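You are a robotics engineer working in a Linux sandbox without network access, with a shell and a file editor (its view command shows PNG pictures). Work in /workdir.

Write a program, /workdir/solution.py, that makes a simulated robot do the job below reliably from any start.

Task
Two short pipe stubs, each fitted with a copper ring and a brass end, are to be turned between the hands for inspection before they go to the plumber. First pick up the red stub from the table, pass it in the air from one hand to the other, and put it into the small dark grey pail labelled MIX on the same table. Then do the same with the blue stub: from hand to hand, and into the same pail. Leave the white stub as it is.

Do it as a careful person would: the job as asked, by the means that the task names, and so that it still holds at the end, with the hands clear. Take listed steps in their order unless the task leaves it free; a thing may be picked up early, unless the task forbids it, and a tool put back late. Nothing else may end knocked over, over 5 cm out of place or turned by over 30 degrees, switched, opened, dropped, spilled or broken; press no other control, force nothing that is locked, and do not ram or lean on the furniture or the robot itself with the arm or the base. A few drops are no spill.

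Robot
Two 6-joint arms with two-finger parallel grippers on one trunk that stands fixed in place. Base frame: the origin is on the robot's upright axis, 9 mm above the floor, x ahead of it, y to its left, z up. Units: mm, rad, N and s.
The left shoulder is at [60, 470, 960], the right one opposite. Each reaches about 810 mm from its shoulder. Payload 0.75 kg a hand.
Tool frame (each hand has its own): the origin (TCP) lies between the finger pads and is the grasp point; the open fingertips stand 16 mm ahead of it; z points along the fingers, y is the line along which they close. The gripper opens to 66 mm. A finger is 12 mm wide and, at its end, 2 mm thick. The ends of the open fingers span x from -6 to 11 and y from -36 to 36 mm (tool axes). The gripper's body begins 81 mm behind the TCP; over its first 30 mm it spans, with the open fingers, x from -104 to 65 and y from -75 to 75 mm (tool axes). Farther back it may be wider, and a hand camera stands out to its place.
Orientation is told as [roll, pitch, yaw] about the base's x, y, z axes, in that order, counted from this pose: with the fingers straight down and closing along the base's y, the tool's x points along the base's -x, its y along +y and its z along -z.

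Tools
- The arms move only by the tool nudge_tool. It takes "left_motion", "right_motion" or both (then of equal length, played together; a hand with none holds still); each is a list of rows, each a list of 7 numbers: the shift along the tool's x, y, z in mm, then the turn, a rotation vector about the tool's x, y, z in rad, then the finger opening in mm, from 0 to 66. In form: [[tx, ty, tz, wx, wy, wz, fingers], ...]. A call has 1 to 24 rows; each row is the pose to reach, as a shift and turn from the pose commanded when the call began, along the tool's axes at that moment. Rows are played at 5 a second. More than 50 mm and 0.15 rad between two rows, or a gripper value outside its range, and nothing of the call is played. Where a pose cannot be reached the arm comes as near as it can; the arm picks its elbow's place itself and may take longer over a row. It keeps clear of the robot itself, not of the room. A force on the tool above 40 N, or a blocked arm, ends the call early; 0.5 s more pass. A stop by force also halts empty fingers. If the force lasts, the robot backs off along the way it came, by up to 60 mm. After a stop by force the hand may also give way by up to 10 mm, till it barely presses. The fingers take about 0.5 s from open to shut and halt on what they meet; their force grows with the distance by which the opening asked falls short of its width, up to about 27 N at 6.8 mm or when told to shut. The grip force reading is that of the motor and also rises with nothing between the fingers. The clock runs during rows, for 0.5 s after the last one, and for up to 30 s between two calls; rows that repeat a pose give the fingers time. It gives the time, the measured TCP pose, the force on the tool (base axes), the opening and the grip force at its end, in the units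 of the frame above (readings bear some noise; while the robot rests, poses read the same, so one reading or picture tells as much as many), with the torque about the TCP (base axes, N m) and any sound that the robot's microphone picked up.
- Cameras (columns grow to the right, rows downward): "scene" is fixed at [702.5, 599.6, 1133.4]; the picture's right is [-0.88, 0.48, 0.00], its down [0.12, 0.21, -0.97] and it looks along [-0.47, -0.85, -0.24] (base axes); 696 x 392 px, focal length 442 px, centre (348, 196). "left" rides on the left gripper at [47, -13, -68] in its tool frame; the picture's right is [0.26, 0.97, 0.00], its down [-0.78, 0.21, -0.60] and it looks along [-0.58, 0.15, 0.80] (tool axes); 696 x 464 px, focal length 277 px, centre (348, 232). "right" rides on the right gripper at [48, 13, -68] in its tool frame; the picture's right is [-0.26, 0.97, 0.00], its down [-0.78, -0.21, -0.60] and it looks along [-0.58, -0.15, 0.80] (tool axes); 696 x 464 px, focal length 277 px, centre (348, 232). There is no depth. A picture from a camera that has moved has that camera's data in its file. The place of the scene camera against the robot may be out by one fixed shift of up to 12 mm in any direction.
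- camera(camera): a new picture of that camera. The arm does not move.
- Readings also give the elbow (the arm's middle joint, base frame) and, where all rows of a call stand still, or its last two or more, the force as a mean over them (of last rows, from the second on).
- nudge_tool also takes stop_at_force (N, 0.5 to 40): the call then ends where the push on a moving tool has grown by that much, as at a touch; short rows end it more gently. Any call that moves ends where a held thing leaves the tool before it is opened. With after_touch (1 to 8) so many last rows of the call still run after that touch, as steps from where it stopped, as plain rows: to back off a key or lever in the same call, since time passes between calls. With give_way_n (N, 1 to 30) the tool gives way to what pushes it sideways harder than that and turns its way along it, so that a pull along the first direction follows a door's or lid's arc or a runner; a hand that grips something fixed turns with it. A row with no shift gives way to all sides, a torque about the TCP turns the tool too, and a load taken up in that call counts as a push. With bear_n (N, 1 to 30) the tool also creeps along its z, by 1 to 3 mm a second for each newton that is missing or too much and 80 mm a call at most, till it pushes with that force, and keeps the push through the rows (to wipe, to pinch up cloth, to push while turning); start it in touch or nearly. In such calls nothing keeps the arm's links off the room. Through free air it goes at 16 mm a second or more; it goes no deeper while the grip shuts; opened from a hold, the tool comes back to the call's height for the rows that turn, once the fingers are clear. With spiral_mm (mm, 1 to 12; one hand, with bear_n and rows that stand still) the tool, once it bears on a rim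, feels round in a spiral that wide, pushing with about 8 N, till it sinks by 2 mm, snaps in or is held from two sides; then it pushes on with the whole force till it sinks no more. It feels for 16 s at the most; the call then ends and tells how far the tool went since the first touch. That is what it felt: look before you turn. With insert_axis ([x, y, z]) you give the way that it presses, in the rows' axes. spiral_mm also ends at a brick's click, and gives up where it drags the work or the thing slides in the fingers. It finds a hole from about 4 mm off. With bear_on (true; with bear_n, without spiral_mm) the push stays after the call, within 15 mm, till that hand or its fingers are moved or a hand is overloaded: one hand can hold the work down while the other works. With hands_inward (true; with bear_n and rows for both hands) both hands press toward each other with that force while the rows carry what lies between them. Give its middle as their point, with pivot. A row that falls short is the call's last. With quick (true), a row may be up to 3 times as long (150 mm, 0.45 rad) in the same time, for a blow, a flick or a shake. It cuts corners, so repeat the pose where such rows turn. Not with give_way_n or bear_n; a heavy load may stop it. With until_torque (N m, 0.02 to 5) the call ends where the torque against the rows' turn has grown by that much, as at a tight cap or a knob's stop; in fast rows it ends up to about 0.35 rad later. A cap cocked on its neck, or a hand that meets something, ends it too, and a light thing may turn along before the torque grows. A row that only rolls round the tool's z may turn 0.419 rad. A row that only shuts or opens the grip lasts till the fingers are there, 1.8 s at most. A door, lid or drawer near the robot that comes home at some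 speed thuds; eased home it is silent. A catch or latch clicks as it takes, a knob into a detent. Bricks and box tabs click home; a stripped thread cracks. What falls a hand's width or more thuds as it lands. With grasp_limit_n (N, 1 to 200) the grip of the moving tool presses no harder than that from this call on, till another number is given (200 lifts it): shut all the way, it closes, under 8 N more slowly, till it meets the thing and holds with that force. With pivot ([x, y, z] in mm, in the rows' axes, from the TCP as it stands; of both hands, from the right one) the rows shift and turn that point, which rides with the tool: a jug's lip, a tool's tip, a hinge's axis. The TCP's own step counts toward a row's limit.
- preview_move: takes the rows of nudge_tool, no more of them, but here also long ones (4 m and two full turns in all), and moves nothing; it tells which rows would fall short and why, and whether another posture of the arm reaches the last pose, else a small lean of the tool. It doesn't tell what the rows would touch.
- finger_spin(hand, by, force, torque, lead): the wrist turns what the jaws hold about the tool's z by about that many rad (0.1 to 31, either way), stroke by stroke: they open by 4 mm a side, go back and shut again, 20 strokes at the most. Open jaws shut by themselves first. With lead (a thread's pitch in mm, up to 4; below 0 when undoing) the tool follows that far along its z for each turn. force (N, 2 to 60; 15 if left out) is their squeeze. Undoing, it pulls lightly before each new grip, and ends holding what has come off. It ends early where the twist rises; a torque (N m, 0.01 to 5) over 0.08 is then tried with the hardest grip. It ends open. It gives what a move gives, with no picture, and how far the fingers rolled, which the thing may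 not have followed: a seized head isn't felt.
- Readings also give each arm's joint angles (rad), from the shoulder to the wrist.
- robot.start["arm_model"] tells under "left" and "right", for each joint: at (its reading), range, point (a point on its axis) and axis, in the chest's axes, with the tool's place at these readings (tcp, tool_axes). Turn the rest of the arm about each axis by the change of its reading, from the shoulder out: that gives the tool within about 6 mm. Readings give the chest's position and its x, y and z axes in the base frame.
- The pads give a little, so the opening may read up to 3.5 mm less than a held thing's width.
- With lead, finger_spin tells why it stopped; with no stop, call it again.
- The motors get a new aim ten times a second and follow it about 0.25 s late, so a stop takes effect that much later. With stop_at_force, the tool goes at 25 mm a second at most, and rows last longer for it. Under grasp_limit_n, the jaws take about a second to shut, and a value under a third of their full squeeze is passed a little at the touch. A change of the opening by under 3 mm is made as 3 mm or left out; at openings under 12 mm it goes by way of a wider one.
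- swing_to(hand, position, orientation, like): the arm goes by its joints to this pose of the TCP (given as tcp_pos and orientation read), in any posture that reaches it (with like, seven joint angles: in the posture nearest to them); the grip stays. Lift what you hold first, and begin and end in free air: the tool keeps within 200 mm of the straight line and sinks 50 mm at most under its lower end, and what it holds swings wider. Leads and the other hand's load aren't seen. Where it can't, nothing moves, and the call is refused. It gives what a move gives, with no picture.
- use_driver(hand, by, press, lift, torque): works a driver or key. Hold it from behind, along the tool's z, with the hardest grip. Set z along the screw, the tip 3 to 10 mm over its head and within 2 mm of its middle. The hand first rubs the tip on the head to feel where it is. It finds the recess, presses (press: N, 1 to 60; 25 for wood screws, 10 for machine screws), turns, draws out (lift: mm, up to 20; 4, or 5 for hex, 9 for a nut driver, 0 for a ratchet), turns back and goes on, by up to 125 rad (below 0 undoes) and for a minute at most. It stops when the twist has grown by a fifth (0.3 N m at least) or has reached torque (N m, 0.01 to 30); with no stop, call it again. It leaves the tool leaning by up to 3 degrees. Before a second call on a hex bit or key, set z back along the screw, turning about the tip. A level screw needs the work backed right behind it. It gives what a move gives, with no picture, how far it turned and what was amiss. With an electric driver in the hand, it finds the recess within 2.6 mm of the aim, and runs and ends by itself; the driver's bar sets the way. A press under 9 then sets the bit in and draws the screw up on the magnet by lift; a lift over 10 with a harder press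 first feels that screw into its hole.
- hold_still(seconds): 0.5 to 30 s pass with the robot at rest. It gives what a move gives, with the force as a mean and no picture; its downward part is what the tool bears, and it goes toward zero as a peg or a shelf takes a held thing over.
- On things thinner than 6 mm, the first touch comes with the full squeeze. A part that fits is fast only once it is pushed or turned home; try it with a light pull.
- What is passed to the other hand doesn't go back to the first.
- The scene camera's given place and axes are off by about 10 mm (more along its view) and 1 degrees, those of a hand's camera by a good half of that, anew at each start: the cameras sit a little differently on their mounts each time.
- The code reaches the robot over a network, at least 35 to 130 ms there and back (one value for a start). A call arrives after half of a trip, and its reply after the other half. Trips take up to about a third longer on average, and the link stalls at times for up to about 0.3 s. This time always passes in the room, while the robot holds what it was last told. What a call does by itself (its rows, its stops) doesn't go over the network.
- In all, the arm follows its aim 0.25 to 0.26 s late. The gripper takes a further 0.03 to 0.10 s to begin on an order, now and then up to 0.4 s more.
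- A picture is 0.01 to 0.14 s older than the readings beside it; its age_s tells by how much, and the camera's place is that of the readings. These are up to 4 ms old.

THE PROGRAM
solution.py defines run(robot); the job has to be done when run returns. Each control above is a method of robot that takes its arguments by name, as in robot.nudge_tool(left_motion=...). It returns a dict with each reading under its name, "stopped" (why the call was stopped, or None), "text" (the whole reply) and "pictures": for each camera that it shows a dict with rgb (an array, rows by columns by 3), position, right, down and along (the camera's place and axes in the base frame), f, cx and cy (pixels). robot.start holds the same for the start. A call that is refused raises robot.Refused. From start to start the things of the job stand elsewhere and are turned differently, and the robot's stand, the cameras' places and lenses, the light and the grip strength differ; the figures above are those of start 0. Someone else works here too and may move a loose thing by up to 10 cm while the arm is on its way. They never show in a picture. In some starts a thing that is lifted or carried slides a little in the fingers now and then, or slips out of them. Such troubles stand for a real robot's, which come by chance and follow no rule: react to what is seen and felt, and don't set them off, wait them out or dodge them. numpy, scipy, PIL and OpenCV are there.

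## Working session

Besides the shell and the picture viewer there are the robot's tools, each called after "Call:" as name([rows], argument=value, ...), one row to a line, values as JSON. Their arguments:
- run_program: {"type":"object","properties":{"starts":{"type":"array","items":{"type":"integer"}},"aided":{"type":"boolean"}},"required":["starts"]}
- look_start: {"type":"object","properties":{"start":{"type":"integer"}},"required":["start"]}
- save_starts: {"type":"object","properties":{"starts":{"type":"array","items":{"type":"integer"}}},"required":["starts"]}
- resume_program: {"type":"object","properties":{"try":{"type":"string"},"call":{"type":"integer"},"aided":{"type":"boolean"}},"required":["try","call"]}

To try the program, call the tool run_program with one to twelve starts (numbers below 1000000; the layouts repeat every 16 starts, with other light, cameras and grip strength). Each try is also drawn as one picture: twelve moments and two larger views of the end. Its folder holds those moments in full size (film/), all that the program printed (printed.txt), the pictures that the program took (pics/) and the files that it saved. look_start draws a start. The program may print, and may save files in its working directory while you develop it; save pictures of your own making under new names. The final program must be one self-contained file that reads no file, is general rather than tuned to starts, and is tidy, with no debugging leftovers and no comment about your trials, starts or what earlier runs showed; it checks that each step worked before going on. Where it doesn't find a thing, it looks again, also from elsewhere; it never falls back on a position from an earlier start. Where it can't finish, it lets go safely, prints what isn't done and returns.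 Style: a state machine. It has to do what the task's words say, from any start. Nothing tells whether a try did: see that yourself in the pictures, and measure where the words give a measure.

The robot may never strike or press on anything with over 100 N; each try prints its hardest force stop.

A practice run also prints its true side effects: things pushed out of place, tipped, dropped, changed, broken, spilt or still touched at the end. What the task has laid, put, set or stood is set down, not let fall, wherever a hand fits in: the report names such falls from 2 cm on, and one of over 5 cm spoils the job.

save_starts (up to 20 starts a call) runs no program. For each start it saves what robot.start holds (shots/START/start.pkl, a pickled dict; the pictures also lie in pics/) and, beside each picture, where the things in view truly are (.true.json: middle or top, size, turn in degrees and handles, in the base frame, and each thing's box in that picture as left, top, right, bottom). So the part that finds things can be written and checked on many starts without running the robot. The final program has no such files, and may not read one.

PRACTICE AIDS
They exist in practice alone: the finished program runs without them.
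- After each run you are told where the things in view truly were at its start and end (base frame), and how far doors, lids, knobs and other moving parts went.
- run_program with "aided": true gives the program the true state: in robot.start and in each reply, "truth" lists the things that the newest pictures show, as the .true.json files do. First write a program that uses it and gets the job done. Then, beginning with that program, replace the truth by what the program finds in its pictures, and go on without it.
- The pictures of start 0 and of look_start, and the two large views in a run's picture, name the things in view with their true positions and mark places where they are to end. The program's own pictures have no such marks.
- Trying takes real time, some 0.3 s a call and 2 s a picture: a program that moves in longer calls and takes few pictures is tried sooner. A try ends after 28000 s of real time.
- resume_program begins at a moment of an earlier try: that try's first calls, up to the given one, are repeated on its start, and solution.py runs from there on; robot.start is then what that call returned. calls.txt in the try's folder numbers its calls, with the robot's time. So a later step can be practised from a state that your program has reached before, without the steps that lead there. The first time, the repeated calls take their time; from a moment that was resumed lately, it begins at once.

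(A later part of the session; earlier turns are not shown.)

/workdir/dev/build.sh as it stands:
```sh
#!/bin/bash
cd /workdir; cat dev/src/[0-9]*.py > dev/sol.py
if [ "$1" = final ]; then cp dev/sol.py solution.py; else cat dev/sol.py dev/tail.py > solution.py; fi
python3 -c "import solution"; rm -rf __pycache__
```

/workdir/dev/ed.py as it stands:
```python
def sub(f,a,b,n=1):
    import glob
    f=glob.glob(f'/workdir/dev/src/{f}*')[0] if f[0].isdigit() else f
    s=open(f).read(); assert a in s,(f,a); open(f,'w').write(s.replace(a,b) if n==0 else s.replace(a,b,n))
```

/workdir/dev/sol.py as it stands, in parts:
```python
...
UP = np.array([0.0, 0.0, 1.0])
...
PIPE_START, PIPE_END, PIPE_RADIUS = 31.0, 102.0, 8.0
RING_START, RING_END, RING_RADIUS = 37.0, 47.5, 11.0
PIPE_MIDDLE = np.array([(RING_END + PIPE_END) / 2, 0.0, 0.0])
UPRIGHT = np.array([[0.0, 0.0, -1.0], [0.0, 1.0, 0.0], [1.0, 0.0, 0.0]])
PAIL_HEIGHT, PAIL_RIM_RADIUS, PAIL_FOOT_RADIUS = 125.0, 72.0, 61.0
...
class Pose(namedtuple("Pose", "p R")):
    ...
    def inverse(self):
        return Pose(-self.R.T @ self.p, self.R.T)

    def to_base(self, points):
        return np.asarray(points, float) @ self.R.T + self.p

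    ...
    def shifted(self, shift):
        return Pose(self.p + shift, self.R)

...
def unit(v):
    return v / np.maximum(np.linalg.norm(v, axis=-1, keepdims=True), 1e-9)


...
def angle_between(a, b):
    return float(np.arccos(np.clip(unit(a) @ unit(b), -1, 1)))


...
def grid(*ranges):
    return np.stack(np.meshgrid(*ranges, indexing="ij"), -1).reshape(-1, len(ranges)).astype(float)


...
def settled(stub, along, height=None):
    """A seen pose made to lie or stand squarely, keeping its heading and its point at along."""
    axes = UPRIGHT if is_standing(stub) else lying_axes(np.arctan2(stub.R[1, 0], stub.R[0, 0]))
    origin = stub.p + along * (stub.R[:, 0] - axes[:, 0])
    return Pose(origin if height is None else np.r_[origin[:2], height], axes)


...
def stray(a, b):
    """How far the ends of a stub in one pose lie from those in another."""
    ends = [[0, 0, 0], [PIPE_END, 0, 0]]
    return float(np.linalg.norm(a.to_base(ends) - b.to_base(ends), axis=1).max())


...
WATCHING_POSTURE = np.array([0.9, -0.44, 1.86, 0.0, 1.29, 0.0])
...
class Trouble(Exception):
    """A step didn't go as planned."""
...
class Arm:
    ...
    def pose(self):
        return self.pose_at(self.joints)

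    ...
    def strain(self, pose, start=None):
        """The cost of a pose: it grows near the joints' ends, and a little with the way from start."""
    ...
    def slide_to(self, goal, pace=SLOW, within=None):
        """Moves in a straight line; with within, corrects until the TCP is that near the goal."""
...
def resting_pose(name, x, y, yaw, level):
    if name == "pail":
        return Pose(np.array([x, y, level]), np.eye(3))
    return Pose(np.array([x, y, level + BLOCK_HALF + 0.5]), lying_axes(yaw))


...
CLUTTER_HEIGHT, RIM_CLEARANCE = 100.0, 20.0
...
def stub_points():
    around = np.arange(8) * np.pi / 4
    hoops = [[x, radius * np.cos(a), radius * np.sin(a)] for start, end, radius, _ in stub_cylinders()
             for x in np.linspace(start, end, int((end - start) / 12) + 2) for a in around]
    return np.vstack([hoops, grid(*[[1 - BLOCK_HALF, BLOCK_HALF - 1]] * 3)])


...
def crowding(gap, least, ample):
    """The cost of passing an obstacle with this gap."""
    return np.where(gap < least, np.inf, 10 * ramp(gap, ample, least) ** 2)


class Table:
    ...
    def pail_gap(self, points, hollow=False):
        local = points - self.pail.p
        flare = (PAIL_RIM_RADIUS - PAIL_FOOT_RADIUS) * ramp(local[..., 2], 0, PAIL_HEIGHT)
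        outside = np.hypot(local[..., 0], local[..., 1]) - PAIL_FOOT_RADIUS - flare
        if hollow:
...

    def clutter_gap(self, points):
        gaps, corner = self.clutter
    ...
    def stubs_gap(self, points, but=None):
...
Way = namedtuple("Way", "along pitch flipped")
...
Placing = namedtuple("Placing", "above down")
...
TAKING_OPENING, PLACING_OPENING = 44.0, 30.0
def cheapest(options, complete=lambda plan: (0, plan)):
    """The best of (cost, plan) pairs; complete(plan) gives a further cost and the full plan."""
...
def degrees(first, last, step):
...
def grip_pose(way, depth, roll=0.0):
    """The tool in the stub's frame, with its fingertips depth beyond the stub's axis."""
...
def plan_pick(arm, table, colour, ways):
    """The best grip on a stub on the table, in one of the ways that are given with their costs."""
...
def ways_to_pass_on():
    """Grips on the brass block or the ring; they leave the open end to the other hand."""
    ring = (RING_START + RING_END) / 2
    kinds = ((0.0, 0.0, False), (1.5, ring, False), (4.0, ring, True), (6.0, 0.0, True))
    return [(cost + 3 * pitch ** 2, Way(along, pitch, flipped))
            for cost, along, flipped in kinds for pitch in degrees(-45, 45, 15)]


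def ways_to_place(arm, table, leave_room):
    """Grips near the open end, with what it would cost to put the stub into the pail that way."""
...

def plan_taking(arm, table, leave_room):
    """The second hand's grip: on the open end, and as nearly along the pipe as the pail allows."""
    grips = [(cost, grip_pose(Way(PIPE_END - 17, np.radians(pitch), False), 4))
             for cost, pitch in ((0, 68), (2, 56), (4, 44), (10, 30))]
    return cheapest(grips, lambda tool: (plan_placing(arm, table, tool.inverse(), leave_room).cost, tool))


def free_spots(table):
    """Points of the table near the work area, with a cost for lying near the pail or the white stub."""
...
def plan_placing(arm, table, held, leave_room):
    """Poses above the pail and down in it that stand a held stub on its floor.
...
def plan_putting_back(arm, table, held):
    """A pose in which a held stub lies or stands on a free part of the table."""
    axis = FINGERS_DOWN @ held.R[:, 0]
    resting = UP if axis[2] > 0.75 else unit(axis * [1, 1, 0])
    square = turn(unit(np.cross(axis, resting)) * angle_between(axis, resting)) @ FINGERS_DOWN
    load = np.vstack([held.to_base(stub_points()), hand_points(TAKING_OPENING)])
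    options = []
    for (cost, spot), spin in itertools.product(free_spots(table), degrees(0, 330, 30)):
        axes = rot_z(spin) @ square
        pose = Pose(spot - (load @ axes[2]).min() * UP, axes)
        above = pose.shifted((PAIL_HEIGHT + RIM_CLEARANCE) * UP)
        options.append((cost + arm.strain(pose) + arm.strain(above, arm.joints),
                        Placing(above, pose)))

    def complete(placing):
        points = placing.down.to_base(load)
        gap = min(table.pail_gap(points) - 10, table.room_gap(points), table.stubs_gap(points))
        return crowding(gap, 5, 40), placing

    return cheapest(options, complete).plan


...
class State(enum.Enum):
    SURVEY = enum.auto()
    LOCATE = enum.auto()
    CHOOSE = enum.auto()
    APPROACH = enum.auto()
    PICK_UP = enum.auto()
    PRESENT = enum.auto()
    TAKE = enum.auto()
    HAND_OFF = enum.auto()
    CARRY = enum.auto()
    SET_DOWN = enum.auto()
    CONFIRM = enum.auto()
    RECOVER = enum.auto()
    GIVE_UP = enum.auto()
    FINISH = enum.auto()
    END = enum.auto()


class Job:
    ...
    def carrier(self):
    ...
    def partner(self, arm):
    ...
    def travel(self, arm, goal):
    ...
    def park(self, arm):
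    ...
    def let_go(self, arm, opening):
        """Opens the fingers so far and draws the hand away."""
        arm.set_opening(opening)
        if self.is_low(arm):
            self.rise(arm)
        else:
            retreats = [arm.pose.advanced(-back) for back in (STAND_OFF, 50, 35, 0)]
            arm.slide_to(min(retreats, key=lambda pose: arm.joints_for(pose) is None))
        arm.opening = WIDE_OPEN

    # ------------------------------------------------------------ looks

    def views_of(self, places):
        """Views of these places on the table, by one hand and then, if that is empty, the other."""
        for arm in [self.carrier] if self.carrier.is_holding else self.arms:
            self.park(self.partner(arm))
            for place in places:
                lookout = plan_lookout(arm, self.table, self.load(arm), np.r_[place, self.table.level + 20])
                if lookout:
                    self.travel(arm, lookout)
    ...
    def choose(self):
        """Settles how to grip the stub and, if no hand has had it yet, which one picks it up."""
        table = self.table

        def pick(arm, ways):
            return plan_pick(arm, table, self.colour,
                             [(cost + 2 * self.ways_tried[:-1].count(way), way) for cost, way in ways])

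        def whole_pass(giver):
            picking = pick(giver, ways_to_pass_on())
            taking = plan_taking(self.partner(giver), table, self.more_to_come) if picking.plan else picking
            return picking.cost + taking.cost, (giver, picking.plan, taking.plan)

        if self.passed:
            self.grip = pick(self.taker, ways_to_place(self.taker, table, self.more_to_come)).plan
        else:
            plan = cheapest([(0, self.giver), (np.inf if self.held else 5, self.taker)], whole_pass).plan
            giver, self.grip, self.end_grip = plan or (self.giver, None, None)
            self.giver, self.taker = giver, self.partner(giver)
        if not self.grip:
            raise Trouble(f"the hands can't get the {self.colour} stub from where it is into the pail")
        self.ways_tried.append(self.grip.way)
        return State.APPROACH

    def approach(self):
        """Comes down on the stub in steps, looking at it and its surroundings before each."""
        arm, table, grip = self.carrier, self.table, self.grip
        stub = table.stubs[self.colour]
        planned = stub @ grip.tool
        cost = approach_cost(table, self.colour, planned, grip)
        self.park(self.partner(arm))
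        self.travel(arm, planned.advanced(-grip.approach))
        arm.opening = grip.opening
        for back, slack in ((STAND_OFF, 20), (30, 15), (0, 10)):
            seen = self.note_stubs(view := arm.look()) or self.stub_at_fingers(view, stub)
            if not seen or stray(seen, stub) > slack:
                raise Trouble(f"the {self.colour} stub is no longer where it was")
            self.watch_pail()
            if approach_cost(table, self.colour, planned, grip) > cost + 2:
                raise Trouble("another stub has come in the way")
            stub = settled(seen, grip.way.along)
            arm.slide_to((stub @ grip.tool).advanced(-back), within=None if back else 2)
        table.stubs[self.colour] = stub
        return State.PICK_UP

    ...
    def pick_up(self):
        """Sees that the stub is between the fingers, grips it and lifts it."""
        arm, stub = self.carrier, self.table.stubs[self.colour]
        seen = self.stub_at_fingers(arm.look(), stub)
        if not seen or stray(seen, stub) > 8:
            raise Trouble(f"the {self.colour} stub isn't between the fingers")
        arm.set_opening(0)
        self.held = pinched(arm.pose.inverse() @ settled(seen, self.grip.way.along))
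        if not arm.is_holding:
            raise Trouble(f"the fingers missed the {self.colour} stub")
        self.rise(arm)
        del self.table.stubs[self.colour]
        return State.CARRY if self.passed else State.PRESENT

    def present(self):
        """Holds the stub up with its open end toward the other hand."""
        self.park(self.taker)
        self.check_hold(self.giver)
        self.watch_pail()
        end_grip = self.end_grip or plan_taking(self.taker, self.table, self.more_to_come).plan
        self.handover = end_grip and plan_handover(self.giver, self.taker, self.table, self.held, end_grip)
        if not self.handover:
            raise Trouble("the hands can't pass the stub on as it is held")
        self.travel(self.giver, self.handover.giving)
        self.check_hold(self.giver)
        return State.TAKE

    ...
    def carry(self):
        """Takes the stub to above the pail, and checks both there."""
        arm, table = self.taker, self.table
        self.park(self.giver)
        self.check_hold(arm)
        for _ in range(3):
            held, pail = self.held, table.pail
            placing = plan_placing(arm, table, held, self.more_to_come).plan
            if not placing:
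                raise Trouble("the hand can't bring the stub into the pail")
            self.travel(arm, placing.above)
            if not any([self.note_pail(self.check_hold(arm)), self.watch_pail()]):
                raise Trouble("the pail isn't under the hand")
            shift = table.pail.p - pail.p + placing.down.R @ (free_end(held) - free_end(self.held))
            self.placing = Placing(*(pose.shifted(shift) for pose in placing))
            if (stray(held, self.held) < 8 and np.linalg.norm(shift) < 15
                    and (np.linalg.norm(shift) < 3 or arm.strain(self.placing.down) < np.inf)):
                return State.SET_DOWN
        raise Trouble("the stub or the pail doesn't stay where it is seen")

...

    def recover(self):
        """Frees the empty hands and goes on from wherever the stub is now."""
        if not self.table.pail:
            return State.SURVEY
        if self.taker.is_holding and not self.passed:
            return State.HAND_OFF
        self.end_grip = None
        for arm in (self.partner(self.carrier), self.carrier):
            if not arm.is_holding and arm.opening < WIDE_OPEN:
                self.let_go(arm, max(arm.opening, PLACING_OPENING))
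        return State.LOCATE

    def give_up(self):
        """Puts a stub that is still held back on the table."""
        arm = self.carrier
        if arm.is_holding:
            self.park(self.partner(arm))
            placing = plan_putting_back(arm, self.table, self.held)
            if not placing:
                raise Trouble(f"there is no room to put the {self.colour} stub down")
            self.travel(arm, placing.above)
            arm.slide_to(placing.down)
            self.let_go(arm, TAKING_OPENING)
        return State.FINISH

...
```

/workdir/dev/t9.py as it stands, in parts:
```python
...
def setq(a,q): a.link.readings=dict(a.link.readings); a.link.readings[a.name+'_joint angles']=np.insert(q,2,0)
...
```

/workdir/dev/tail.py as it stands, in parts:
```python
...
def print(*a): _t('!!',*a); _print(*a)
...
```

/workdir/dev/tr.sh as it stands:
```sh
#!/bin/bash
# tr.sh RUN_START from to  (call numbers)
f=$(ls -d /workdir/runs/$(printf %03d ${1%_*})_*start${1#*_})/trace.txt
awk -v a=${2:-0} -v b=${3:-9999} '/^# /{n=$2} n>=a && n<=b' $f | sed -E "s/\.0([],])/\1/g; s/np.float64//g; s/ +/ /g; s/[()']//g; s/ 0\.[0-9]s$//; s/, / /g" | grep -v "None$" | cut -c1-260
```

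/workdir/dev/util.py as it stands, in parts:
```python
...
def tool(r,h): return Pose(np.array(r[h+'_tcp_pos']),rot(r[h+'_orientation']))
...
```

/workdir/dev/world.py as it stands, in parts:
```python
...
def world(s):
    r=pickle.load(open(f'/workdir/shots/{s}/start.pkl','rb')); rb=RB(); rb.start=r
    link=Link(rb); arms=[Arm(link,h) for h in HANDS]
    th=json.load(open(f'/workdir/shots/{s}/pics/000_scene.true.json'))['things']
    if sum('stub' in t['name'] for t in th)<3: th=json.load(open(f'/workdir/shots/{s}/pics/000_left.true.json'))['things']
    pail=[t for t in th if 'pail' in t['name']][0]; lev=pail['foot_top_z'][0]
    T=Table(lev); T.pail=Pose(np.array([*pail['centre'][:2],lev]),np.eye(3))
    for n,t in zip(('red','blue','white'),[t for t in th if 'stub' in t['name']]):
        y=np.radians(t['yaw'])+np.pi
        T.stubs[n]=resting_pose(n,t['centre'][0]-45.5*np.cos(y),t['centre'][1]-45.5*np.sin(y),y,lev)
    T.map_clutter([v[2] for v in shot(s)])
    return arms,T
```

View /workdir/pics/a.png

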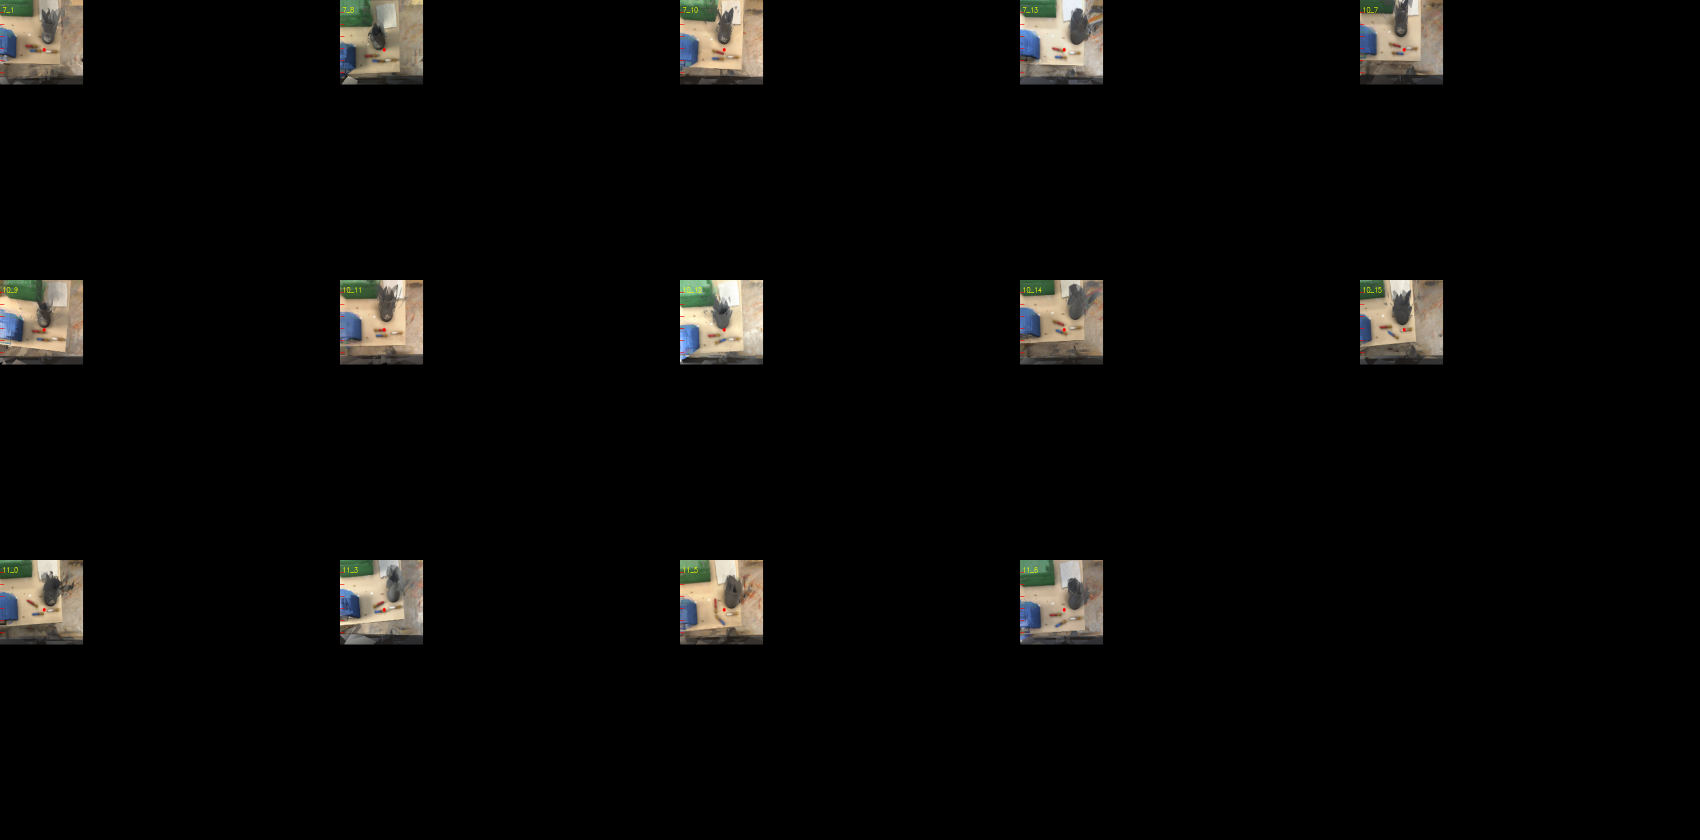

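```bash
cd /workdir/dev; bash tr.sh 11_3 | grep -n '^!!' | head -3; bash tr.sh 11_3 60 88 | cut -c1-190
```

```text
101:!! inject A
106:!! CARRY: the red stub isnt in the right hand
168:!! PICK_UP: the red stub isnt between the fingers
# 60 left 23 t 111.8 F [-12.8 17.8 -5.3] w 65.9 65.9 
# 61 cam left [pipe [337 34 786] -8 110 mixi [506 -86 829] 17 0 pipe [363 44 776] -84 2 pipe [398 -103 776] -84 2]
 find_pail [513.7 -94.1 895.9] m0.81 d0.4
 find_lying_stub red [282.4 39.3 785.5] ax [ 99.3 -11.7 -0.8] m0.77 d6.0
 find_lying_stub blue [372.9 43.5 771.4] ax [-8.9 99.6 -1.4] m0.84 d2.2
 find_lying_stub white [ 405.3 -107.3 779.4] ax [-7.9 99.7 -2. ] m0.93 d1.8
# 62 left 8 t 114.5 F [2.8 -5.4 -5.5] w 65.9 65.9 
# 63 cam left [pipe [337 34 786] -8 110 mixi [506 -86 829] 17 0 pipe [363 44 776] -84 2 pipe [398 -103 776] -84 2]
 find_lying_stub red [346.5 29.7 786. ] ax [-97.9 16.3 -12.4] m0.90 d1.7
 find_lying_stub blue [373.4 39.7 779.3] ax [-10. 99.5 -2.8] m0.82 d1.6
 find_lying_stub white [ 405.5 -108.5 775.9] ax [-6.1 99.5 -7.7] m0.80 d5.5
== CHOOSE
 plan_placing right 34.1 [ 0.  -36.  39.2] [-5.  48.  87.6] [ 40.4 78.2 124.1 118.5 117.3 -185.1] 3.3s
 plan_placing right 14.4 [ 0.  -36.  23.6] [-7.1 68.2 72.8] [ 49.  82.6 112.3 89.7 110.3 153.8] 2.9s
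 plan_placing right 10.6 [-18.  -36.  12.9] [32.5 73.7 59.2] [ 64.7 88.2 90.8 26.3 106.5 -62.9] 3.2s
 plan_placing right 4 [ 18.  -27.  11.2] [-17.2 61.1 77.3] [ 54.5 82.8 105.3 65.2 106.1 163.3] 1.2s
 plan_placing right 4.4 [ 18.  -27.  11.2] [-17.2 61.1 77.3] [ 63.4 88.2 85.2 32.  120.6 -122.6] 1.6s
 plan_placing right 2.3 [27.  0.  9.6] [-26.  31.3 91.4] [ 53.7 73.8 121.6 75.7 91.1 143.4]
 plan_placing right 2.2 [27.  9.  7.4] [-2.6 24.8 96.8] [ 63.6 71.1 118.5 32.8 74.4 -80.9]
 plan_placing right 0.2 [27. -9. 4.] [ 0. -0. 100.] [ 89.1 80.7 111.7 -85.3 109.7 -153.4]
 plan_placing right 0.6 [27. 18. 4.] [ -0. 0. 100.] [ 68.5 67.8 122.9 0.5 71.1 -0.9]
 plan_placing right 0.2 [27. 9. 4.] [ -0. 0. 100.] [ 77.5 70.5 118.8 -39.1 84.5 -233.3]
 plan_pick right 5.6 87 15 flip [86.  0.  -3.7] 46
== APPROACH
# 64 left 19 t 133.2 F [6.3 -10.2 8] w 65.9 65.9 
# 65 right 19 t 137.6 F [-5.8 -24.5 -3.3] w 65.9 65.9 
# 66 cam right [pipe [337 34 786] -8 110 mixi [506 -86 829] 17 0 pipe [363 44 776] -84 2 pipe [398 -103 776] -84 2]
 find_lying_stub red [342.9 28.7 794.9] ax [-98.2 16.2 -9.7] m0.92 d1.3
 find_lying_stub blue [374.4 37.4 778.4] ax [-9.4 99.5 -2.7] m0.87 d1.2
 find_lying_stub white [ 428.4 -129.1 760.8] ax [ 1. 99.2 -12.2] m0.87 d5.0
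# 67 cam left [pipe [337 34 786] -8 110 mixi [506 -86 829] 17 0 pipe [363 44 776] -84 2 pipe [398 -103 776] -84 2]
 find_pail [508.8 -88.8 897.8] m1.00 d1.6
# 68 right 8 t 140.4 F [-0.5 3.7 5.5] w 65.9 45.9 
 slide_to [280.6 38.9 870.6] err [ 0.8 -0.7 -2.9] [0.6 0.  0.1]
# 69 cam right [pipe [337 34 786] -8 110 mixi [506 -86 829] 17 0 pipe [363 44 776] -84 2 pipe [398 -103 776] -84 2]
 find_lying_stub red [343.6 28.5 793.3] ax [-97.9 16.2 -12.1] m0.94 d0.8
 find_lying_stub blue [379.5 36.5 774.5] ax [-3.7 99.7 -6.6] m0.75 d1.9
 find_lying_stub white [ 406.8 -113.3 778.6] ax [-0.6 99.9 -5. ] m0.66 d11.5
# 70 cam left [pipe [337 34 786] -8 110 mixi [506 -86 829] 17 0 pipe [363 44 776] -84 2 pipe [398 -103 776] -84 2]
 find_pail [507.5 -89.4 898. ] m1.00 d1.8
# 71 right 6 t 142.8 F [0.5 2.6 4.4] w 65.9 45.9 
 slide_to [292.9 36.9 829.8] err [ 0.2 -0.  0.2] [-0.1 0.  0. ]
# 72 cam right [pipe [337 34 786] -8 110 mixi [506 -86 829] 17 0 pipe [363 44 776] -84 2 pipe [398 -103 776] -84 2]
 find_lying_stub red [344.2 29.3 788. ] ax [-98.7 15.9 -1.2] m0.89 d0.9
 find_lying_stub blue [379.1 37.5 776.5] ax [-4.8 99.8 -4.5] m0.74 d1.8
 find_lying_stub white [ 399.8 -106.2 783.7] ax [-6.6 99.7 -2.5] m0.62 d11.4
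# 73 cam left [pipe [337 34 786] -8 110 mixi [506 -86 829] 17 0 pipe [363 44 776] -84 2 pipe [398 -103 776] -84 2]
 find_pail [509. -89.7 897.2] m1.00 d1.8
# 74 right 5 t 144.9 F [-2.8 -6.8 4.9] w 65.9 45.9 
# 75 right 3 t 146.1 F [0.5 -0.6 3.7] w 65.9 45.9 
# 76 right 3 t 147.3 F [1.1 5.7 3] w 65.9 45.9 
 slide_to [301.8 36.2 800.3] err [-1.2 -3.7 -3.9] [ 0.7 -0.1 0.1]
== PICK_UP
# 77 cam right [pipe [337 34 786] -8 110 mixi [506 -86 829] 17 0 pipe [363 44 776] -84 2 pipe [398 -103 776] -84 2]
 find_held_stub [344.9 29.3 791.6] ax [-96.9 15.8 -19. ] m0.96 d0.3 pad [87.4 -0. 1.6] -> [87.9 0.1 5.7] pitch 165 -> 174
!! PICK_UP: the red stub isnt between the fingers
== RECOVER
# 78 right 2 t 148.7 F [1.1 5.2 1.2] w 65.9 45.9 
# 79 right 15 t 152.3 F [-0.1 0.2 -8.4] w 65.9 45.9 
 slide_to [300.5 4.9 934.2] err [-0.9 0.8 -1.8] [-0.  0.4 -0. ]
== LOCATE
# 80 right 15 t 155.9 F [5 9.3 8.2] w 65.9 65.9 
# 81 left 23 t 161.1 F [-12.6 18.8 -6.3] w 65.9 65.9 
# 82 cam left [pipe [337 34 786] -8 110 mixi [506 -86 829] 17 0 pipe [363 44 776] -84 2 pipe [398 -103 776] -84 2]
 find_pail [513.9 -93.8 896.2] m0.81 d0.4
 find_lying_stub red [282.4 39.8 785.3] ax [ 99.2 -12.5 -1.1] m0.79 d6.0
 find_lying_stub blue [372.8 43.7 771.6] ax [-8.5 99.6 -1.8] m0.84 d2.2
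 find_lying_stub white [ 405.6 -107.1 780.2] ax [-8.1 99.6 -3. ] m0.93 d1.8
# 83 left 9 t 164.1 F [9.9 -17.2 3.8] w 65.9 65.9 
# 84 cam left [pipe [337 34 786] -8 110 mixi [506 -86 829] 17 0 pipe [363 44 776] -84 2 pipe [398 -103 776] -84 2]
 find_lying_stub red [344.9 29.1 786.6] ax [-97.8 15.3 -13.9] m0.88 d1.8
 find_lying_stub blue [372. 39.1 778.2] ax [-8.8 99.5 -3.6] m0.83 d1.5
== CHOOSE
 plan_placing right 34.1 [ 0.  -36.  39.2] [-5.  48.  87.6] [ 40.4 78.3 123.9 118.4 117.3 -184.9] 3.4s
 plan_placing right 14.4 [ 0.  -36.  23.6] [-7.1 68.2 72.8] [ 49.  82.8 112.  89.7 110.3 153.9] 3.0s
 plan_placing right 10.6 [-18.  -36.  12.9] [32.5 73.7 59.2] [ 64.7 88.4 90.4 26.2 106.7 -62.9] 3.4s
 plan_placing right 4 [ 18.  -27.  11.2] [-17.2 61.1 77.3] [ 54.5 82.9 105.  65.1 106.2 163.4] 1.2s
 plan_placing right 4.4 [ 18.  -27.  11.2] [-17.2 61.1 77.3] [ 63.4 88.5 84.7 32.  120.8 -122.5] 1.6s
 plan_placing right 2.3 [27.  0.  9.6] [-26.  31.3 91.4] [ 53.7 74.  121.3 75.6 91.2 143.5]
 plan_placing right 2.2 [27.  9.  7.4] [-2.6 24.8 96.8] [ 63.7 71.3 118.2 32.7 74.5 -80.8]
 plan_placing right 0.2 [27. -9. 4.] [ -0. -0. 100.] [ 89.1 80.9 111.4 -85.2 109.8 -153.5]
 plan_placing right 0.6 [27. 18. 4.] [ -0. 0. 100.] [ 68.6 68.  122.6 0.5 71.2 -0.9]
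 plan_placing right 0.2 [27. 9. 4.] [ 0. -0. 100.] [ 77.5 70.7 118.5 -39.1 84.6 -233.4]
 plan_pick right 5.6 87 15 flip [86.  0.  -3.7] 46
== APPROACH
# 85 left 22 t 183.7 F [7.2 -10.3 8.9] w 65.9 65.9 
# 86 right 19 t 188.1 F [-7 -24.5 -3.5] w 65.9 65.9 
# 87 cam right [pipe [337 34 786] -8 110 mixi [506 -86 829] 17 0 pipe [363 44 776] -84 2 pipe [398 -103 776] -84 2]
 find_lying_stub red [342.2 29.1 796.1] ax [-98.4 16. -8.3] m0.91 d1.3
 find_lying_stub blue [374.1 37.9 779.1] ax [-9.4 99.5 -2.6] m0.86 d1.1
 find_lying_stub white [ 428. -128.1 761.7] ax [ -0. 99.4 -11. ] m0.88 d4.3
# 88 cam left [pipe [337 34 786] -8 110 mixi [506 -86 829] 17 0 pipe [363 44 776] -84 2 pipe [398 -103 776] -84 2]
 find_pail [508.7 -89.3 897.2] m1.00 d1.6
```

```bash
cd /workdir/dev; cat src/35_pail.py | sed -n 85,134p
```

```text
                                       lambda d: belief(moved(d)), 5, 0.7 * reach)
        pose = moved(step)
    merit = pail_merits(view, contrast, pose, np.zeros((1, 3)), 2.0)[0]
    return Sighting(pose, float(merit), place_doubt(covariance))


def find_pail(view, around, span, level_doubt, lean_doubt):
    """Looks for the pail within span of a point on the table's top."""
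    contrast = unlike_pail(view)
    near = grid(np.arange(-24, 25, 8), np.arange(-24, 25, 8), [0])
    tiles = 56 * np.arange(-round(span / 56), round(span / 56) + 1)
    guesses = []
    for tile in around + grid(tiles, tiles, [0]):
        merits = pail_merits(view, contrast, Pose(tile, np.eye(3)), near, 8.0)
        guesses.append((merits.max(), tile + near[merits.argmax()]))

    def belief(pose):
        return np.r_[(pose.p[2] - around[2]) / level_doubt, pose.R[:2, 2] / lean_doubt,
                     (pose.p - around)[:2] / 300]

    fits = [refine_pail(view, contrast, Pose(foot, np.eye(3)), belief)
            for merit, foot in sorted(guesses, key=lambda guess: -guess[0])[:3] if merit > 0.3]
    best = max(fits, key=lambda fit: fit.merit - 0.02 * fit.doubt, default=None)
    return best if best and best.merit > 0.6 else None


def find_stub_in_pail(view, colour, pail, foot):
    """The stub's pose, if its colour shows in the pail's mouth; foot is where it should stand."""
    search = StubSearch(view, colour)
    pixels = np.column_stack(np.nonzero(search.mask)[::-1])
    mouth = pail.to_base(PAIL_HEIGHT * UP)
    inside = np.linalg.norm(view.on_plane(pixels, mouth, UP) - mouth, axis=1) < PAIL_RIM_RADIUS - 7
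    if inside.sum() * (np.linalg.norm(mouth - view.pose.p) / view.f) ** 2 < 25:
        return None
    sight = view.rays(np.median(pixels[inside], axis=0))

    def rising_from(spot):
        offset, reach = spot - view.pose.p, BLOCK_HALF + PIPE_MIDDLE[0]
        short = np.sqrt(max(reach ** 2 - offset @ offset + (offset @ sight) ** 2, 0))
        axes = axes_along((offset @ sight - short) * sight - offset, view.pose.R[:, 0])
        return Pose(spot + BLOCK_HALF * axes[:, 0], axes)

    def belief(pose):
        return (pose.p - foot - (BLOCK_HALF + 2) * UP) / [20, 20, 2]

    spots = foot + grid(range(-48, 49, 12), range(-48, 49, 12), [0])
    seen = search.best([rising_from(spot) for spot in spots], belief)
    return seen.pose if seen and seen.doubt < 8 else rising_from(foot)
```

```bash
cd /workdir/dev; cat > t19.py <<'E'
from t9 import *
import copy
rng=np.random.default_rng(int(sys.argv[1]))
ring=(RING_START+RING_END)/2
import sol
res=[]
for s in map(int,sys.argv[2:]):
    (L,R),T=world(s); setq(R,WATCHING_POSTURE); del T.stubs['red']
    ways=[Way(a,p,f) for a in (87,64,ring,0.) for p in degrees(-60,60,15) for f in (False,True)]
    pc={}
    spot=free_spots(T)[0][1]; n=0
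    while n<14:
        c=spot[:2]+rng.normal(0,65,2); y=rng.uniform(0,7); st=resting_pose('red',c[0]-45*np.cos(y),c[1]-45*np.sin(y),y,T.level); P=st.to_base(stub_points())
        T.stubs.pop('red',0)
        if T.pail_gap(P)<0 or T.stubs_gap(P)<0 or T.clutter_gap(P)<0 or c[0]<280: continue
        T.stubs['red']=st; n+=1
        picks={w:plan_pick(R,T,'red',[(0,w)]).cost for w in ways}
        def best(sel):
            def comp(w):
                if w not in pc: pc[w]=plan_placing(R,T,grip_pose(w,5).inverse(),True).cost
                return pc[w],w
            return cheapest([(c,w) for w,c in picks.items() if sel(w)],comp).cost
        r=[best(lambda w:w.along==87 and w.pitch>=0),best(lambda w:w.along>40 and w.pitch>=-.3),min(picks.values())]; res.append(r)
        if r[0]>25: print(s,c.round(),round(np.degrees(y)%360),'gap %.0f'%T.pail_gap(P),np.round(r),flush=True)
res=np.array(res); print(len(res),(res<np.inf).mean(0),(res<25).mean(0))
E
(timeout 560 python3 t19.py 1 0 3 6 11 > /tmp/a.txt 2>&1 &) ; timeout 560 python3 t19.py 2 7 8 13 5 > /tmp/b.txt 2>&1; sleep 20; cat /tmp/a.txt /tmp/b.txt
```

```text
0 [285.  99.] 170 gap 146 [inf inf  5.]
0 [319.  23.] 301 gap 78 [26. 20.  0.]
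0 [345. 173.] 8 gap 192 [inf inf inf]
0 [420.  53.] 85 gap 26 [inf inf inf]
0 [426.  32.] 325 gap 1 [inf inf inf]
0 [449.  65.] 79 gap 23 [inf inf inf]
0 [425.  42.] 151 gap 13 [inf inf inf]
0 [413. 139.] 291 gap 99 [inf inf inf]
3 [435.  14.] 317 gap 4 [inf inf 12.]
3 [329. 135.] 53 gap 202 [inf inf  0.]
3 [396.  73.] 118 gap 75 [inf inf  8.]
3 [325.  94.] 118 gap 138 [inf inf  4.]
3 [446.  83.] 36 gap 99 [inf inf  0.]
3 [486.  72.] 7 gap 86 [inf inf  3.]
3 [339. 227.] 341 gap 247 [inf inf inf]
3 [480. 103.] 191 gap 117 [inf inf inf]
3 [411.  76.] 243 gap 95 [inf 12.  3.]
3 [519. 171.] 241 gap 142 [inf inf inf]
6 [384.   3.] 271 gap 19 [inf inf  6.]
6 [378.  44.] 58 gap 75 [inf inf  2.]
6 [449.  19.] 54 gap 19 [inf inf inf]
6 [357.   6.] 77 gap 52 [inf 39.  0.]
6 [434. -34.] 24 gap 2 [inf inf inf]
6 [423.  66.] 269 gap 57 [inf inf 14.]
6 [327.  46.] 106 gap 83 [inf 39.  0.]
6 [361. -60.] 14 gap 2 [inf inf  3.]
6 [377.  61.] 63 gap 85 [inf inf  1.]
6 [396.  56.] 33 gap 96 [inf inf  0.]
6 [405.  69.] 9 gap 110 [inf inf  0.]
11 [421.  49.] 111 gap 2 [inf inf inf]
11 [379.  21.] 249 gap 65 [32. 19.  8.]
11 [350. 133.] 26 gap 144 [inf inf  5.]
11 [460.  35.] 19 gap 4 [inf inf  3.]
11 [371.  71.] 333 gap 49 [inf 46.  6.]
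11 [411.  38.] 79 gap 35 [inf inf inf]
11 [299.  78.] 85 gap 147 [inf 47.  1.]
11 [375. -12.] 70 gap 61 [inf inf  2.]
11 [427.  40.] 250 gap 29 [inf inf inf]
11 [425.  67.] 334 gap 10 [inf inf inf]
11 [348.  94.] 326 gap 81 [inf 41.  9.]
11 [407.   8.] 64 gap 34 [inf inf  5.]
56 [0.3  0.41 0.73] [0.27 0.32 0.73]
7 [412.  46.] 327 gap 25 [inf inf  7.]
7 [379. 130.] 110 gap 87 [inf inf inf]
7 [408.  22.] 139 gap 40 [inf 50.  6.]
7 [412. 101.] 311 gap 37 [inf inf inf]
7 [294. -32.] 42 gap 150 [34. 34.  0.]
7 [455.  88.] 273 gap 23 [inf inf inf]
7 [389. 136.] 346 gap 72 [inf inf inf]
7 [463.  65.] 87 gap 16 [inf inf inf]
7 [406. 145.] 237 gap 108 [inf 38.  6.]
7 [418.  62.] 79 gap 62 [inf inf  0.]
7 [281.  73.] 334 gap 153 [25. 25.  2.]
7 [331. -19.] 196 gap 109 [25. 25.  0.]
8 [478. -75.] 16 gap 62 [inf inf  1.]
8 [515. -57.] 17 gap 55 [inf inf 10.]
8 [ 403. -108.] 84 gap 52 [inf 36.  0.]
8 [383. -54.] 26 gap 20 [inf inf  0.]
8 [370.  42.] 74 gap 3 [inf inf  4.]
8 [389. -33.] 330 gap 35 [inf inf  3.]
13 [445. 126.] 77 gap 142 [inf inf  2.]
13 [436.  11.] 42 gap 71 [inf inf  4.]
13 [423. -62.] 28 gap 23 [inf inf 12.]
13 [471. -51.] 35 gap 6 [inf inf inf]
13 [379.  57.] 97 gap 103 [inf inf  0.]
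13 [449.  24.] 104 gap 41 [inf inf inf]
13 [342. 108.] 6 gap 191 [inf inf  3.]
13 [474.  92.] 333 gap 126 [inf inf inf]
13 [499.  88.] 108 gap 97 [inf inf inf]
13 [456.  28.] 281 gap 41 [inf 52. 19.]
5 [437. 207.] 358 gap 210 [inf inf inf]
5 [327. 174.] 142 gap 165 [inf inf inf]
5 [433.  42.] 73 gap 6 [inf inf inf]
5 [345. 166.] 114 gap 148 [inf inf inf]
5 [484.  88.] 5 gap 88 [inf inf  7.]
5 [385. 128.] 68 gap 107 [inf inf  6.]
5 [418.  16.] 240 gap 10 [inf inf inf]
5 [443. 116.] 68 gap 76 [inf inf inf]
5 [284. 153.] 60 gap 197 [inf inf  6.]
5 [369. 265.] 198 gap 278 [inf inf inf]
5 [462.  50.] 14 gap 48 [inf inf  9.]
5 [316. -23.] 64 gap 77 [inf inf  1.]
56 [0.34 0.41 0.71] [0.29 0.29 0.71]
```

```bash
cd /workdir/dev; python3 - <<'E'
from ed import sub
sub('60','''            if not seen or stray(seen, stub) > slack:
                raise''','''            if not seen or stray(settled(seen, grip.way.along), stub) > slack:
                raise''')
sub('60','''        if not seen or stray(seen, stub) > 8:''','''        if not seen or stray(settled(seen, self.grip.way.along), stub) > 8:''')
sub('60','''    CONFIRM = enum.auto()
''','''    CONFIRM = enum.auto()
    REGRIP = enum.auto()
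''')
sub('60','''            self.grip = pick(self.taker, ways_to_place(self.taker, table, self.more_to_come)).plan
''','''            self.grip = (pick(self.taker, ways_to_place(self.taker, table, self.more_to_come)).plan
                         or pick(self.taker, ways_to_shift()).plan)
''')
sub('60','''        if not self.handover:
            raise Trouble("the hands can't pass the stub on as it is held")
''','''        if not self.handover:
            return State.REGRIP
''')
sub('60','''            if not placing:
                raise Trouble("the hand can't bring the stub into the pail")
''','''            if not placing:
                return State.REGRIP
''')
sub('60','''    def recover(self):''','''    def regrip(self):
        """Lays down a stub that is held awkwardly, so that the same hand can take it afresh."""
        self.put_back(self.carrier)
        raise Trouble(f"the {self.colour} stub needs another grip")

    def recover(self):''')
sub('60','''        arm = self.carrier
        if arm.is_holding:
            self.park(self.partner(arm))
            placing = plan_putting_back(arm, self.table, self.held)
            if not placing:
                raise Trouble(f"there is no room to put the {self.colour} stub down")
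            self.travel(arm, placing.above)
            arm.slide_to(placing.down)
            self.let_go(arm, TAKING_OPENING)
        return State.FINISH''','''        if self.carrier.is_holding:
            self.put_back(self.carrier)
        return State.FINISH''')
sub('60','''    # ------------------------------------------------------------ looks
''','''    def put_back(self, arm):
        self.park(self.partner(arm))
        placing = plan_putting_back(arm, self.table, self.held)
        if not placing:
            raise Trouble(f"there is no room to put the {self.colour} stub down")
        self.travel(arm, placing.above)
        arm.slide_to(placing.down)
        self.table.stubs[self.colour] = placing.down @ self.held
        self.let_go(arm, TAKING_OPENING)

    # ------------------------------------------------------------ looks
''')
sub('55','''def plan_taking(''','''def ways_to_shift():
    """Grips anywhere along the stub, by which it can at least be brought to a better place."""
    return [(3 * pitch ** 2, Way(along, pitch, flipped))
            for along in (0, RING_MIDDLE, PIPE_END - 35, PIPE_END - 15)
            for pitch in degrees(-60, 60, 15) for flipped in (False, True)]


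def plan_taking(''')
sub('55','''    ring = (RING_START + RING_END) / 2
    kinds = ((0.0, 0.0, False), (1.5, ring, False), (4.0, ring, True), (6.0, 0.0, True))''','''    kinds = ((0, 0, False), (1.5, RING_MIDDLE, False), (4, RING_MIDDLE, True), (6, 0, True))''')
sub('00','''PIPE_MIDDLE =''','''RING_MIDDLE = (RING_START + RING_END) / 2
PIPE_MIDDLE =''')
sub('55','''    """A pose in which a held stub lies or stands on a free part of the table."""''','''    """Poses that put a held stub on a free part of the table, if can be with its open end to the arm."""''')
sub('55','''        pose = Pose(spot - (load @ axes[2]).min() * UP, axes)
        above = pose.shifted((PAIL_HEIGHT + RIM_CLEARANCE) * UP)
        options.append((cost + arm.strain(pose) + arm.strain(above, arm.joints),
                        Placing(above, pose)))''','''        pose = Pose(spot - np.r_[(axes @ held.to_base(PIPE_MIDDLE))[:2], (load @ axes[2]).min()], axes)
        above = pose.shifted((PAIL_HEIGHT + RIM_CLEARANCE) * UP)
        askew = angle_between(axes @ held.R[:, 0], arm.shoulder - spot)
        options.append((cost + 3 * askew ** 2 + np.linalg.norm(arm.shoulder - spot) / 50
                        + arm.strain(pose) + arm.strain(above), Placing(above, pose)))''')
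E
bash build.sh
cat > t20.py <<'E'
from t9 import *
rng=np.random.default_rng(int(sys.argv[1])); res=[]
for s in map(int,sys.argv[2:]):
    (L,R),T=world(s); setq(R,WATCHING_POSTURE); del T.stubs['red']
    wp=ways_to_place(R,T,True)
    spot=free_spots(T)[0][1]; n=0
    while n<12:
        c=spot[:2]+rng.normal(0,65,2); y=rng.uniform(0,7); st=resting_pose('red',c[0]-45*np.cos(y),c[1]-45*np.sin(y),y,T.level); P=st.to_base(stub_points())
        T.stubs.pop('red',0)
        if T.pail_gap(P)<0 or T.stubs_gap(P)<0 or T.clutter_gap(P)<0 or c[0]<280: continue
        n+=1; out=[]
        for k in range(4):
            T.stubs['red']=st
            c1=plan_pick(R,T,'red',wp).cost
            if c1<np.inf: out.append('ok %.0f'%c1); break
            g=plan_pick(R,T,'red',ways_to_shift()).plan
            if not g: out.append('nogrip'); break
            del T.stubs['red']; held=g.tool.inverse(); p=plan_putting_back(R,T,held)
            if not p: out.append('noroom'); break
            st=p.down@held; out.append('%d/%d->%s %d'%(g.way.along,np.degrees(g.way.pitch).round(),st.to_base([45,0,0])[:2].round(),np.degrees(np.arctan2(st.R[1,0],st.R[0,0]))))
        res.append(out[-1][:2]=='ok')
        if len(out)>1 or out[0]=='noroom': print(s,c.round(),round(np.degrees(y)%360),out,flush=True)
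print(np.mean(res))
E
(timeout 560 python3 t20.py 1 0 3 6 11 > /tmp/a.txt 2>&1 &) ; timeout 560 python3 t20.py 2 7 8 13 5 > /tmp/b.txt 2>&1; sleep 15; cat /tmp/a.txt /tmp/b.txt
```

```text
0 [285.  99.] 170 ['67/0->[310. -10.] -90', 'ok 4']
3 [302. 154.] 103 ['0/-30->[325. -94.] -60', 'ok 4']
3 [435.  14.] 317 ['42/-15->[310. -90.] -90', 'ok 3']
3 [329. 135.] 53 ['42/-30->[310. -90.] -90', 'ok 5']
3 [396.  73.] 118 ['42/-15->[310. -90.] -90', 'ok 3']
3 [325.  94.] 118 ['42/-15->[310. -90.] -90', 'ok 5']
3 [446.  83.] 36 ['0/-30->[325. -94.] -59', 'ok 4']
3 [486.  72.] 7 ['0/-30->[325. -94.] -60', 'ok 4']
6 [384.   3.] 271 ['0/15->[340. -10.] -90', '0/15->[340. -10.] -90', '0/15->[340. -10.] -90', '0/15->[340. -10.] -90']
6 [378.  44.] 58 ['42/-15->[370.   0.] 0', '0/0->[280. -40.] 0', 'ok 24']
6 [357.   6.] 77 ['87/-15->[340.  10.] 90', 'ok 23']
6 [423.  66.] 269 ['0/30->[340.  70.] -90', 'ok 4']
6 [327.  46.] 106 ['42/-15->[370.   0.] 0', '0/0->[280. -40.] 0', 'ok 24']
11 [331. -60.] 14 ['0/0->[295. -54.] -59', 'ok 6']
11 [375.  69.] 9 ['42/-30->[ 415. -146.] 119', 'ok 11']
11 [350. 133.] 26 ['0/-30->[ 445. -146.] 119', '0/0->[295. -54.] -60', 'ok 6']
11 [460.  35.] 19 ['0/-30->[ 445. -146.] 119', '0/0->[295. -54.] -60', 'ok 6']
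11 [371.  71.] 333 ['42/0->[295. -94.] -60', 'ok 8']
11 [299.  78.] 85 ['87/-30->[284. -65.] -30', 'ok 5']
0.7291666666666666
7 [412.  46.] 327 ['42/0->[310. -90.] -90', 'ok 13']
7 [408.  22.] 139 ['42/0->[310. -90.] -90', 'ok 13']
7 [406. 145.] 237 ['67/30->[310. -90.] -90', 'ok 14']
7 [418.  62.] 79 ['0/-30->[ 325. -146.] 120', 'ok 15']
8 [478. -75.] 16 ['0/-15->[ 426. -135.] 149', 'ok 2']
8 [515. -57.] 17 ['42/-15->[ 426. -135.] 150', 'ok 2']
8 [ 403. -108.] 84 ['0/0->[ 426. -135.] 150', 'ok 2']
8 [383. -54.] 26 ['0/0->[ 426. -135.] 149', 'ok 2']
8 [370.  42.] 74 ['0/-30->[ 396. -135.] 150', 'ok 2']
13 [463. -22.] 2 ['0/-30->[ 310. -150.] 90', 'ok 4']
13 [337. 149.] 35 ['42/-30->[295. -94.] -59', 'ok 4']
13 [445. 126.] 77 ['0/-30->[ 310. -150.] 89', 'ok 4']
13 [436.  11.] 42 ['0/-15->[295. -54.] -59', 'ok 4']
13 [423. -62.] 28 ['42/-45->[400.  40.] 0', '42/-30->[310. -90.] -90', 'ok 5']
13 [379.  57.] 97 ['0/-15->[295. -94.] -59', 'ok 4']
5 [484.  88.] 5 ['0/-45->[404.  25.] 29', '0/-30->[ 310. -150.] 90', 'ok 10']
0.6458333333333334
```

```bash
cd /workdir/dev; python3 - <<'E'
from ed import sub
sub('50','''        self.clutter = None

''','''        self.ground = self.clutter = None

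''')
sub('50','''    def map_clutter(''','''    def outline_ground(self):
        """Outlines the part of the top that is sure to be there, since things rest all round it."""
        feet = [self.pail.to_base(PAIL_FOOT_RADIUS * unit(grid([-1, 0, 1], [-1, 0, 1], [0]))),
                *(stub.to_base(stub_points()) for stub in self.stubs.values())]
        self.ground = cv2.convexHull(np.vstack(feet)[:, :2].astype(np.float32))

    def overhang(self, points):
        return -min(cv2.pointPolygonTest(self.ground, point[:2], True) for point in points)

    def map_clutter(''')
sub('55','''        return crowding(gap, 5, 40), placing
''','''        overhang = table.overhang((placing.down @ held).to_base([[0, 0, 0], PIPE_MIDDLE]))
        return crowding(gap, 3, 25) + crowding(-overhang, -15, 10), placing
''')
sub('60','''        table.map_clutter(''','''        table.outline_ground()
        table.map_clutter(''')
E
sed -i 's/    T.map_clutter/    T.outline_ground(); T.map_clutter/' world.py
bash build.sh
(timeout 560 python3 t20.py 1 0 3 6 11 > /tmp/a.txt 2>&1 &) ; timeout 560 python3 t20.py 2 7 8 13 5 > /tmp/b.txt 2>&1; sleep 15; cat /tmp/a.txt /tmp/b.txt
```

```text
0 [285.  99.] 170 ['noroom']
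3 [302. 154.] 103 ['noroom']
3 [435.  14.] 317 ['noroom']
3 [329. 135.] 53 ['noroom']
3 [396.  73.] 118 ['noroom']
3 [325.  94.] 118 ['noroom']
3 [446.  83.] 36 ['noroom']
3 [486.  72.] 7 ['noroom']
6 [384.   3.] 271 ['0/15->[340. -10.] -90', '0/15->[340. -10.] -90', '0/15->[340. -10.] -90', '0/15->[340. -10.] -90']
6 [378.  44.] 58 ['42/-15->[370.   0.] 0', '0/0->[340. -50.] -90', '0/0->[340. -50.] -90', '0/0->[340. -50.] -90']
6 [357.   6.] 77 ['87/-15->[340.  10.] 90', 'ok 23']
6 [423.  66.] 269 ['0/30->[340.  30.] -90', 'ok 15']
6 [327.  46.] 106 ['42/-15->[370.   0.] 0', '0/0->[340. -50.] -90', '0/0->[340. -50.] -90', '0/0->[340. -50.] -90']
11 [331. -60.] 14 ['0/0->[ 400. -110.] 90', '42/-15->[ 400. -110.] 89', '42/-15->[ 400. -110.] 89', '42/-15->[ 400. -110.] 89']
11 [375.  69.] 9 ['42/-30->[404. -65.] -30', '42/-30->[404. -65.] -30', '42/-30->[404. -65.] -30', '42/-30->[404. -65.] -30']
11 [350. 133.] 26 ['0/-30->[ 415. -106.] 119', 'ok 12']
11 [460.  35.] 19 ['0/-30->[ 415. -106.] 119', 'ok 12']
11 [371.  71.] 333 ['noroom']
11 [299.  78.] 85 ['noroom']
0.4375
7 [412.  46.] 327 ['42/0->[430. -90.] -90', 'ok 13']
7 [408.  22.] 139 ['42/0->[445. -94.] -120', 'ok 20']
7 [406. 145.] 237 ['67/30->[415.  66.] -120', 'ok 14']
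7 [418.  62.] 79 ['0/-30->[415. -26.] 120', 'ok 26']
8 [478. -75.] 16 ['0/-15->[355. -26.] 120', 'ok 21']
8 [515. -57.] 17 ['42/-15->[340. -90.] -90', 'ok 4']
8 [ 403. -108.] 84 ['noroom']
8 [383. -54.] 26 ['0/0->[370. -40.] 0', '0/0->[370. -40.] 0', '0/0->[370. -40.] 0', '0/0->[370. -40.] 0']
8 [370.  42.] 74 ['0/-30->[355. -26.] 119', 'ok 22']
13 [463. -22.] 2 ['0/-30->[400.  90.] 90', '0/-15->[404.  65.] 29', '42/-30->[400.   0.] 0', '42/-15->[400.   0.] 0']
13 [337. 149.] 35 ['42/-30->[404. -25.] -30', '42/-15->[400.   0.] 0', '42/-15->[400.   0.] 0', '42/-15->[400.   0.] 0']
13 [445. 126.] 77 ['0/-30->[400.  40.] 0', '42/-30->[400.   0.] 0', '42/-15->[400.   0.] 0', '42/-15->[400.   0.] 0']
13 [436.  11.] 42 ['0/-15->[415.  54.] 59', '0/-15->[415.  54.] 59', '0/-15->[415.  54.] 59', '0/-15->[415.  54.] 59']
13 [423. -62.] 28 ['42/-45->[400.  40.] 0', '42/-30->[400.   0.] 0', '42/-15->[400.   0.] 0', '42/-15->[400.   0.] 0']
13 [379.  57.] 97 ['0/-15->[415.  54.] 59', '0/-15->[415.  54.] 59', '0/-15->[415.  54.] 59', '0/-15->[415.  54.] 59']
5 [484.  88.] 5 ['0/-45->[400.  80.] 0', '42/-30->[400.  40.] 0', '42/-30->[400.  40.] 0', '42/-30->[400.  40.] 0']
0.4583333333333333
```

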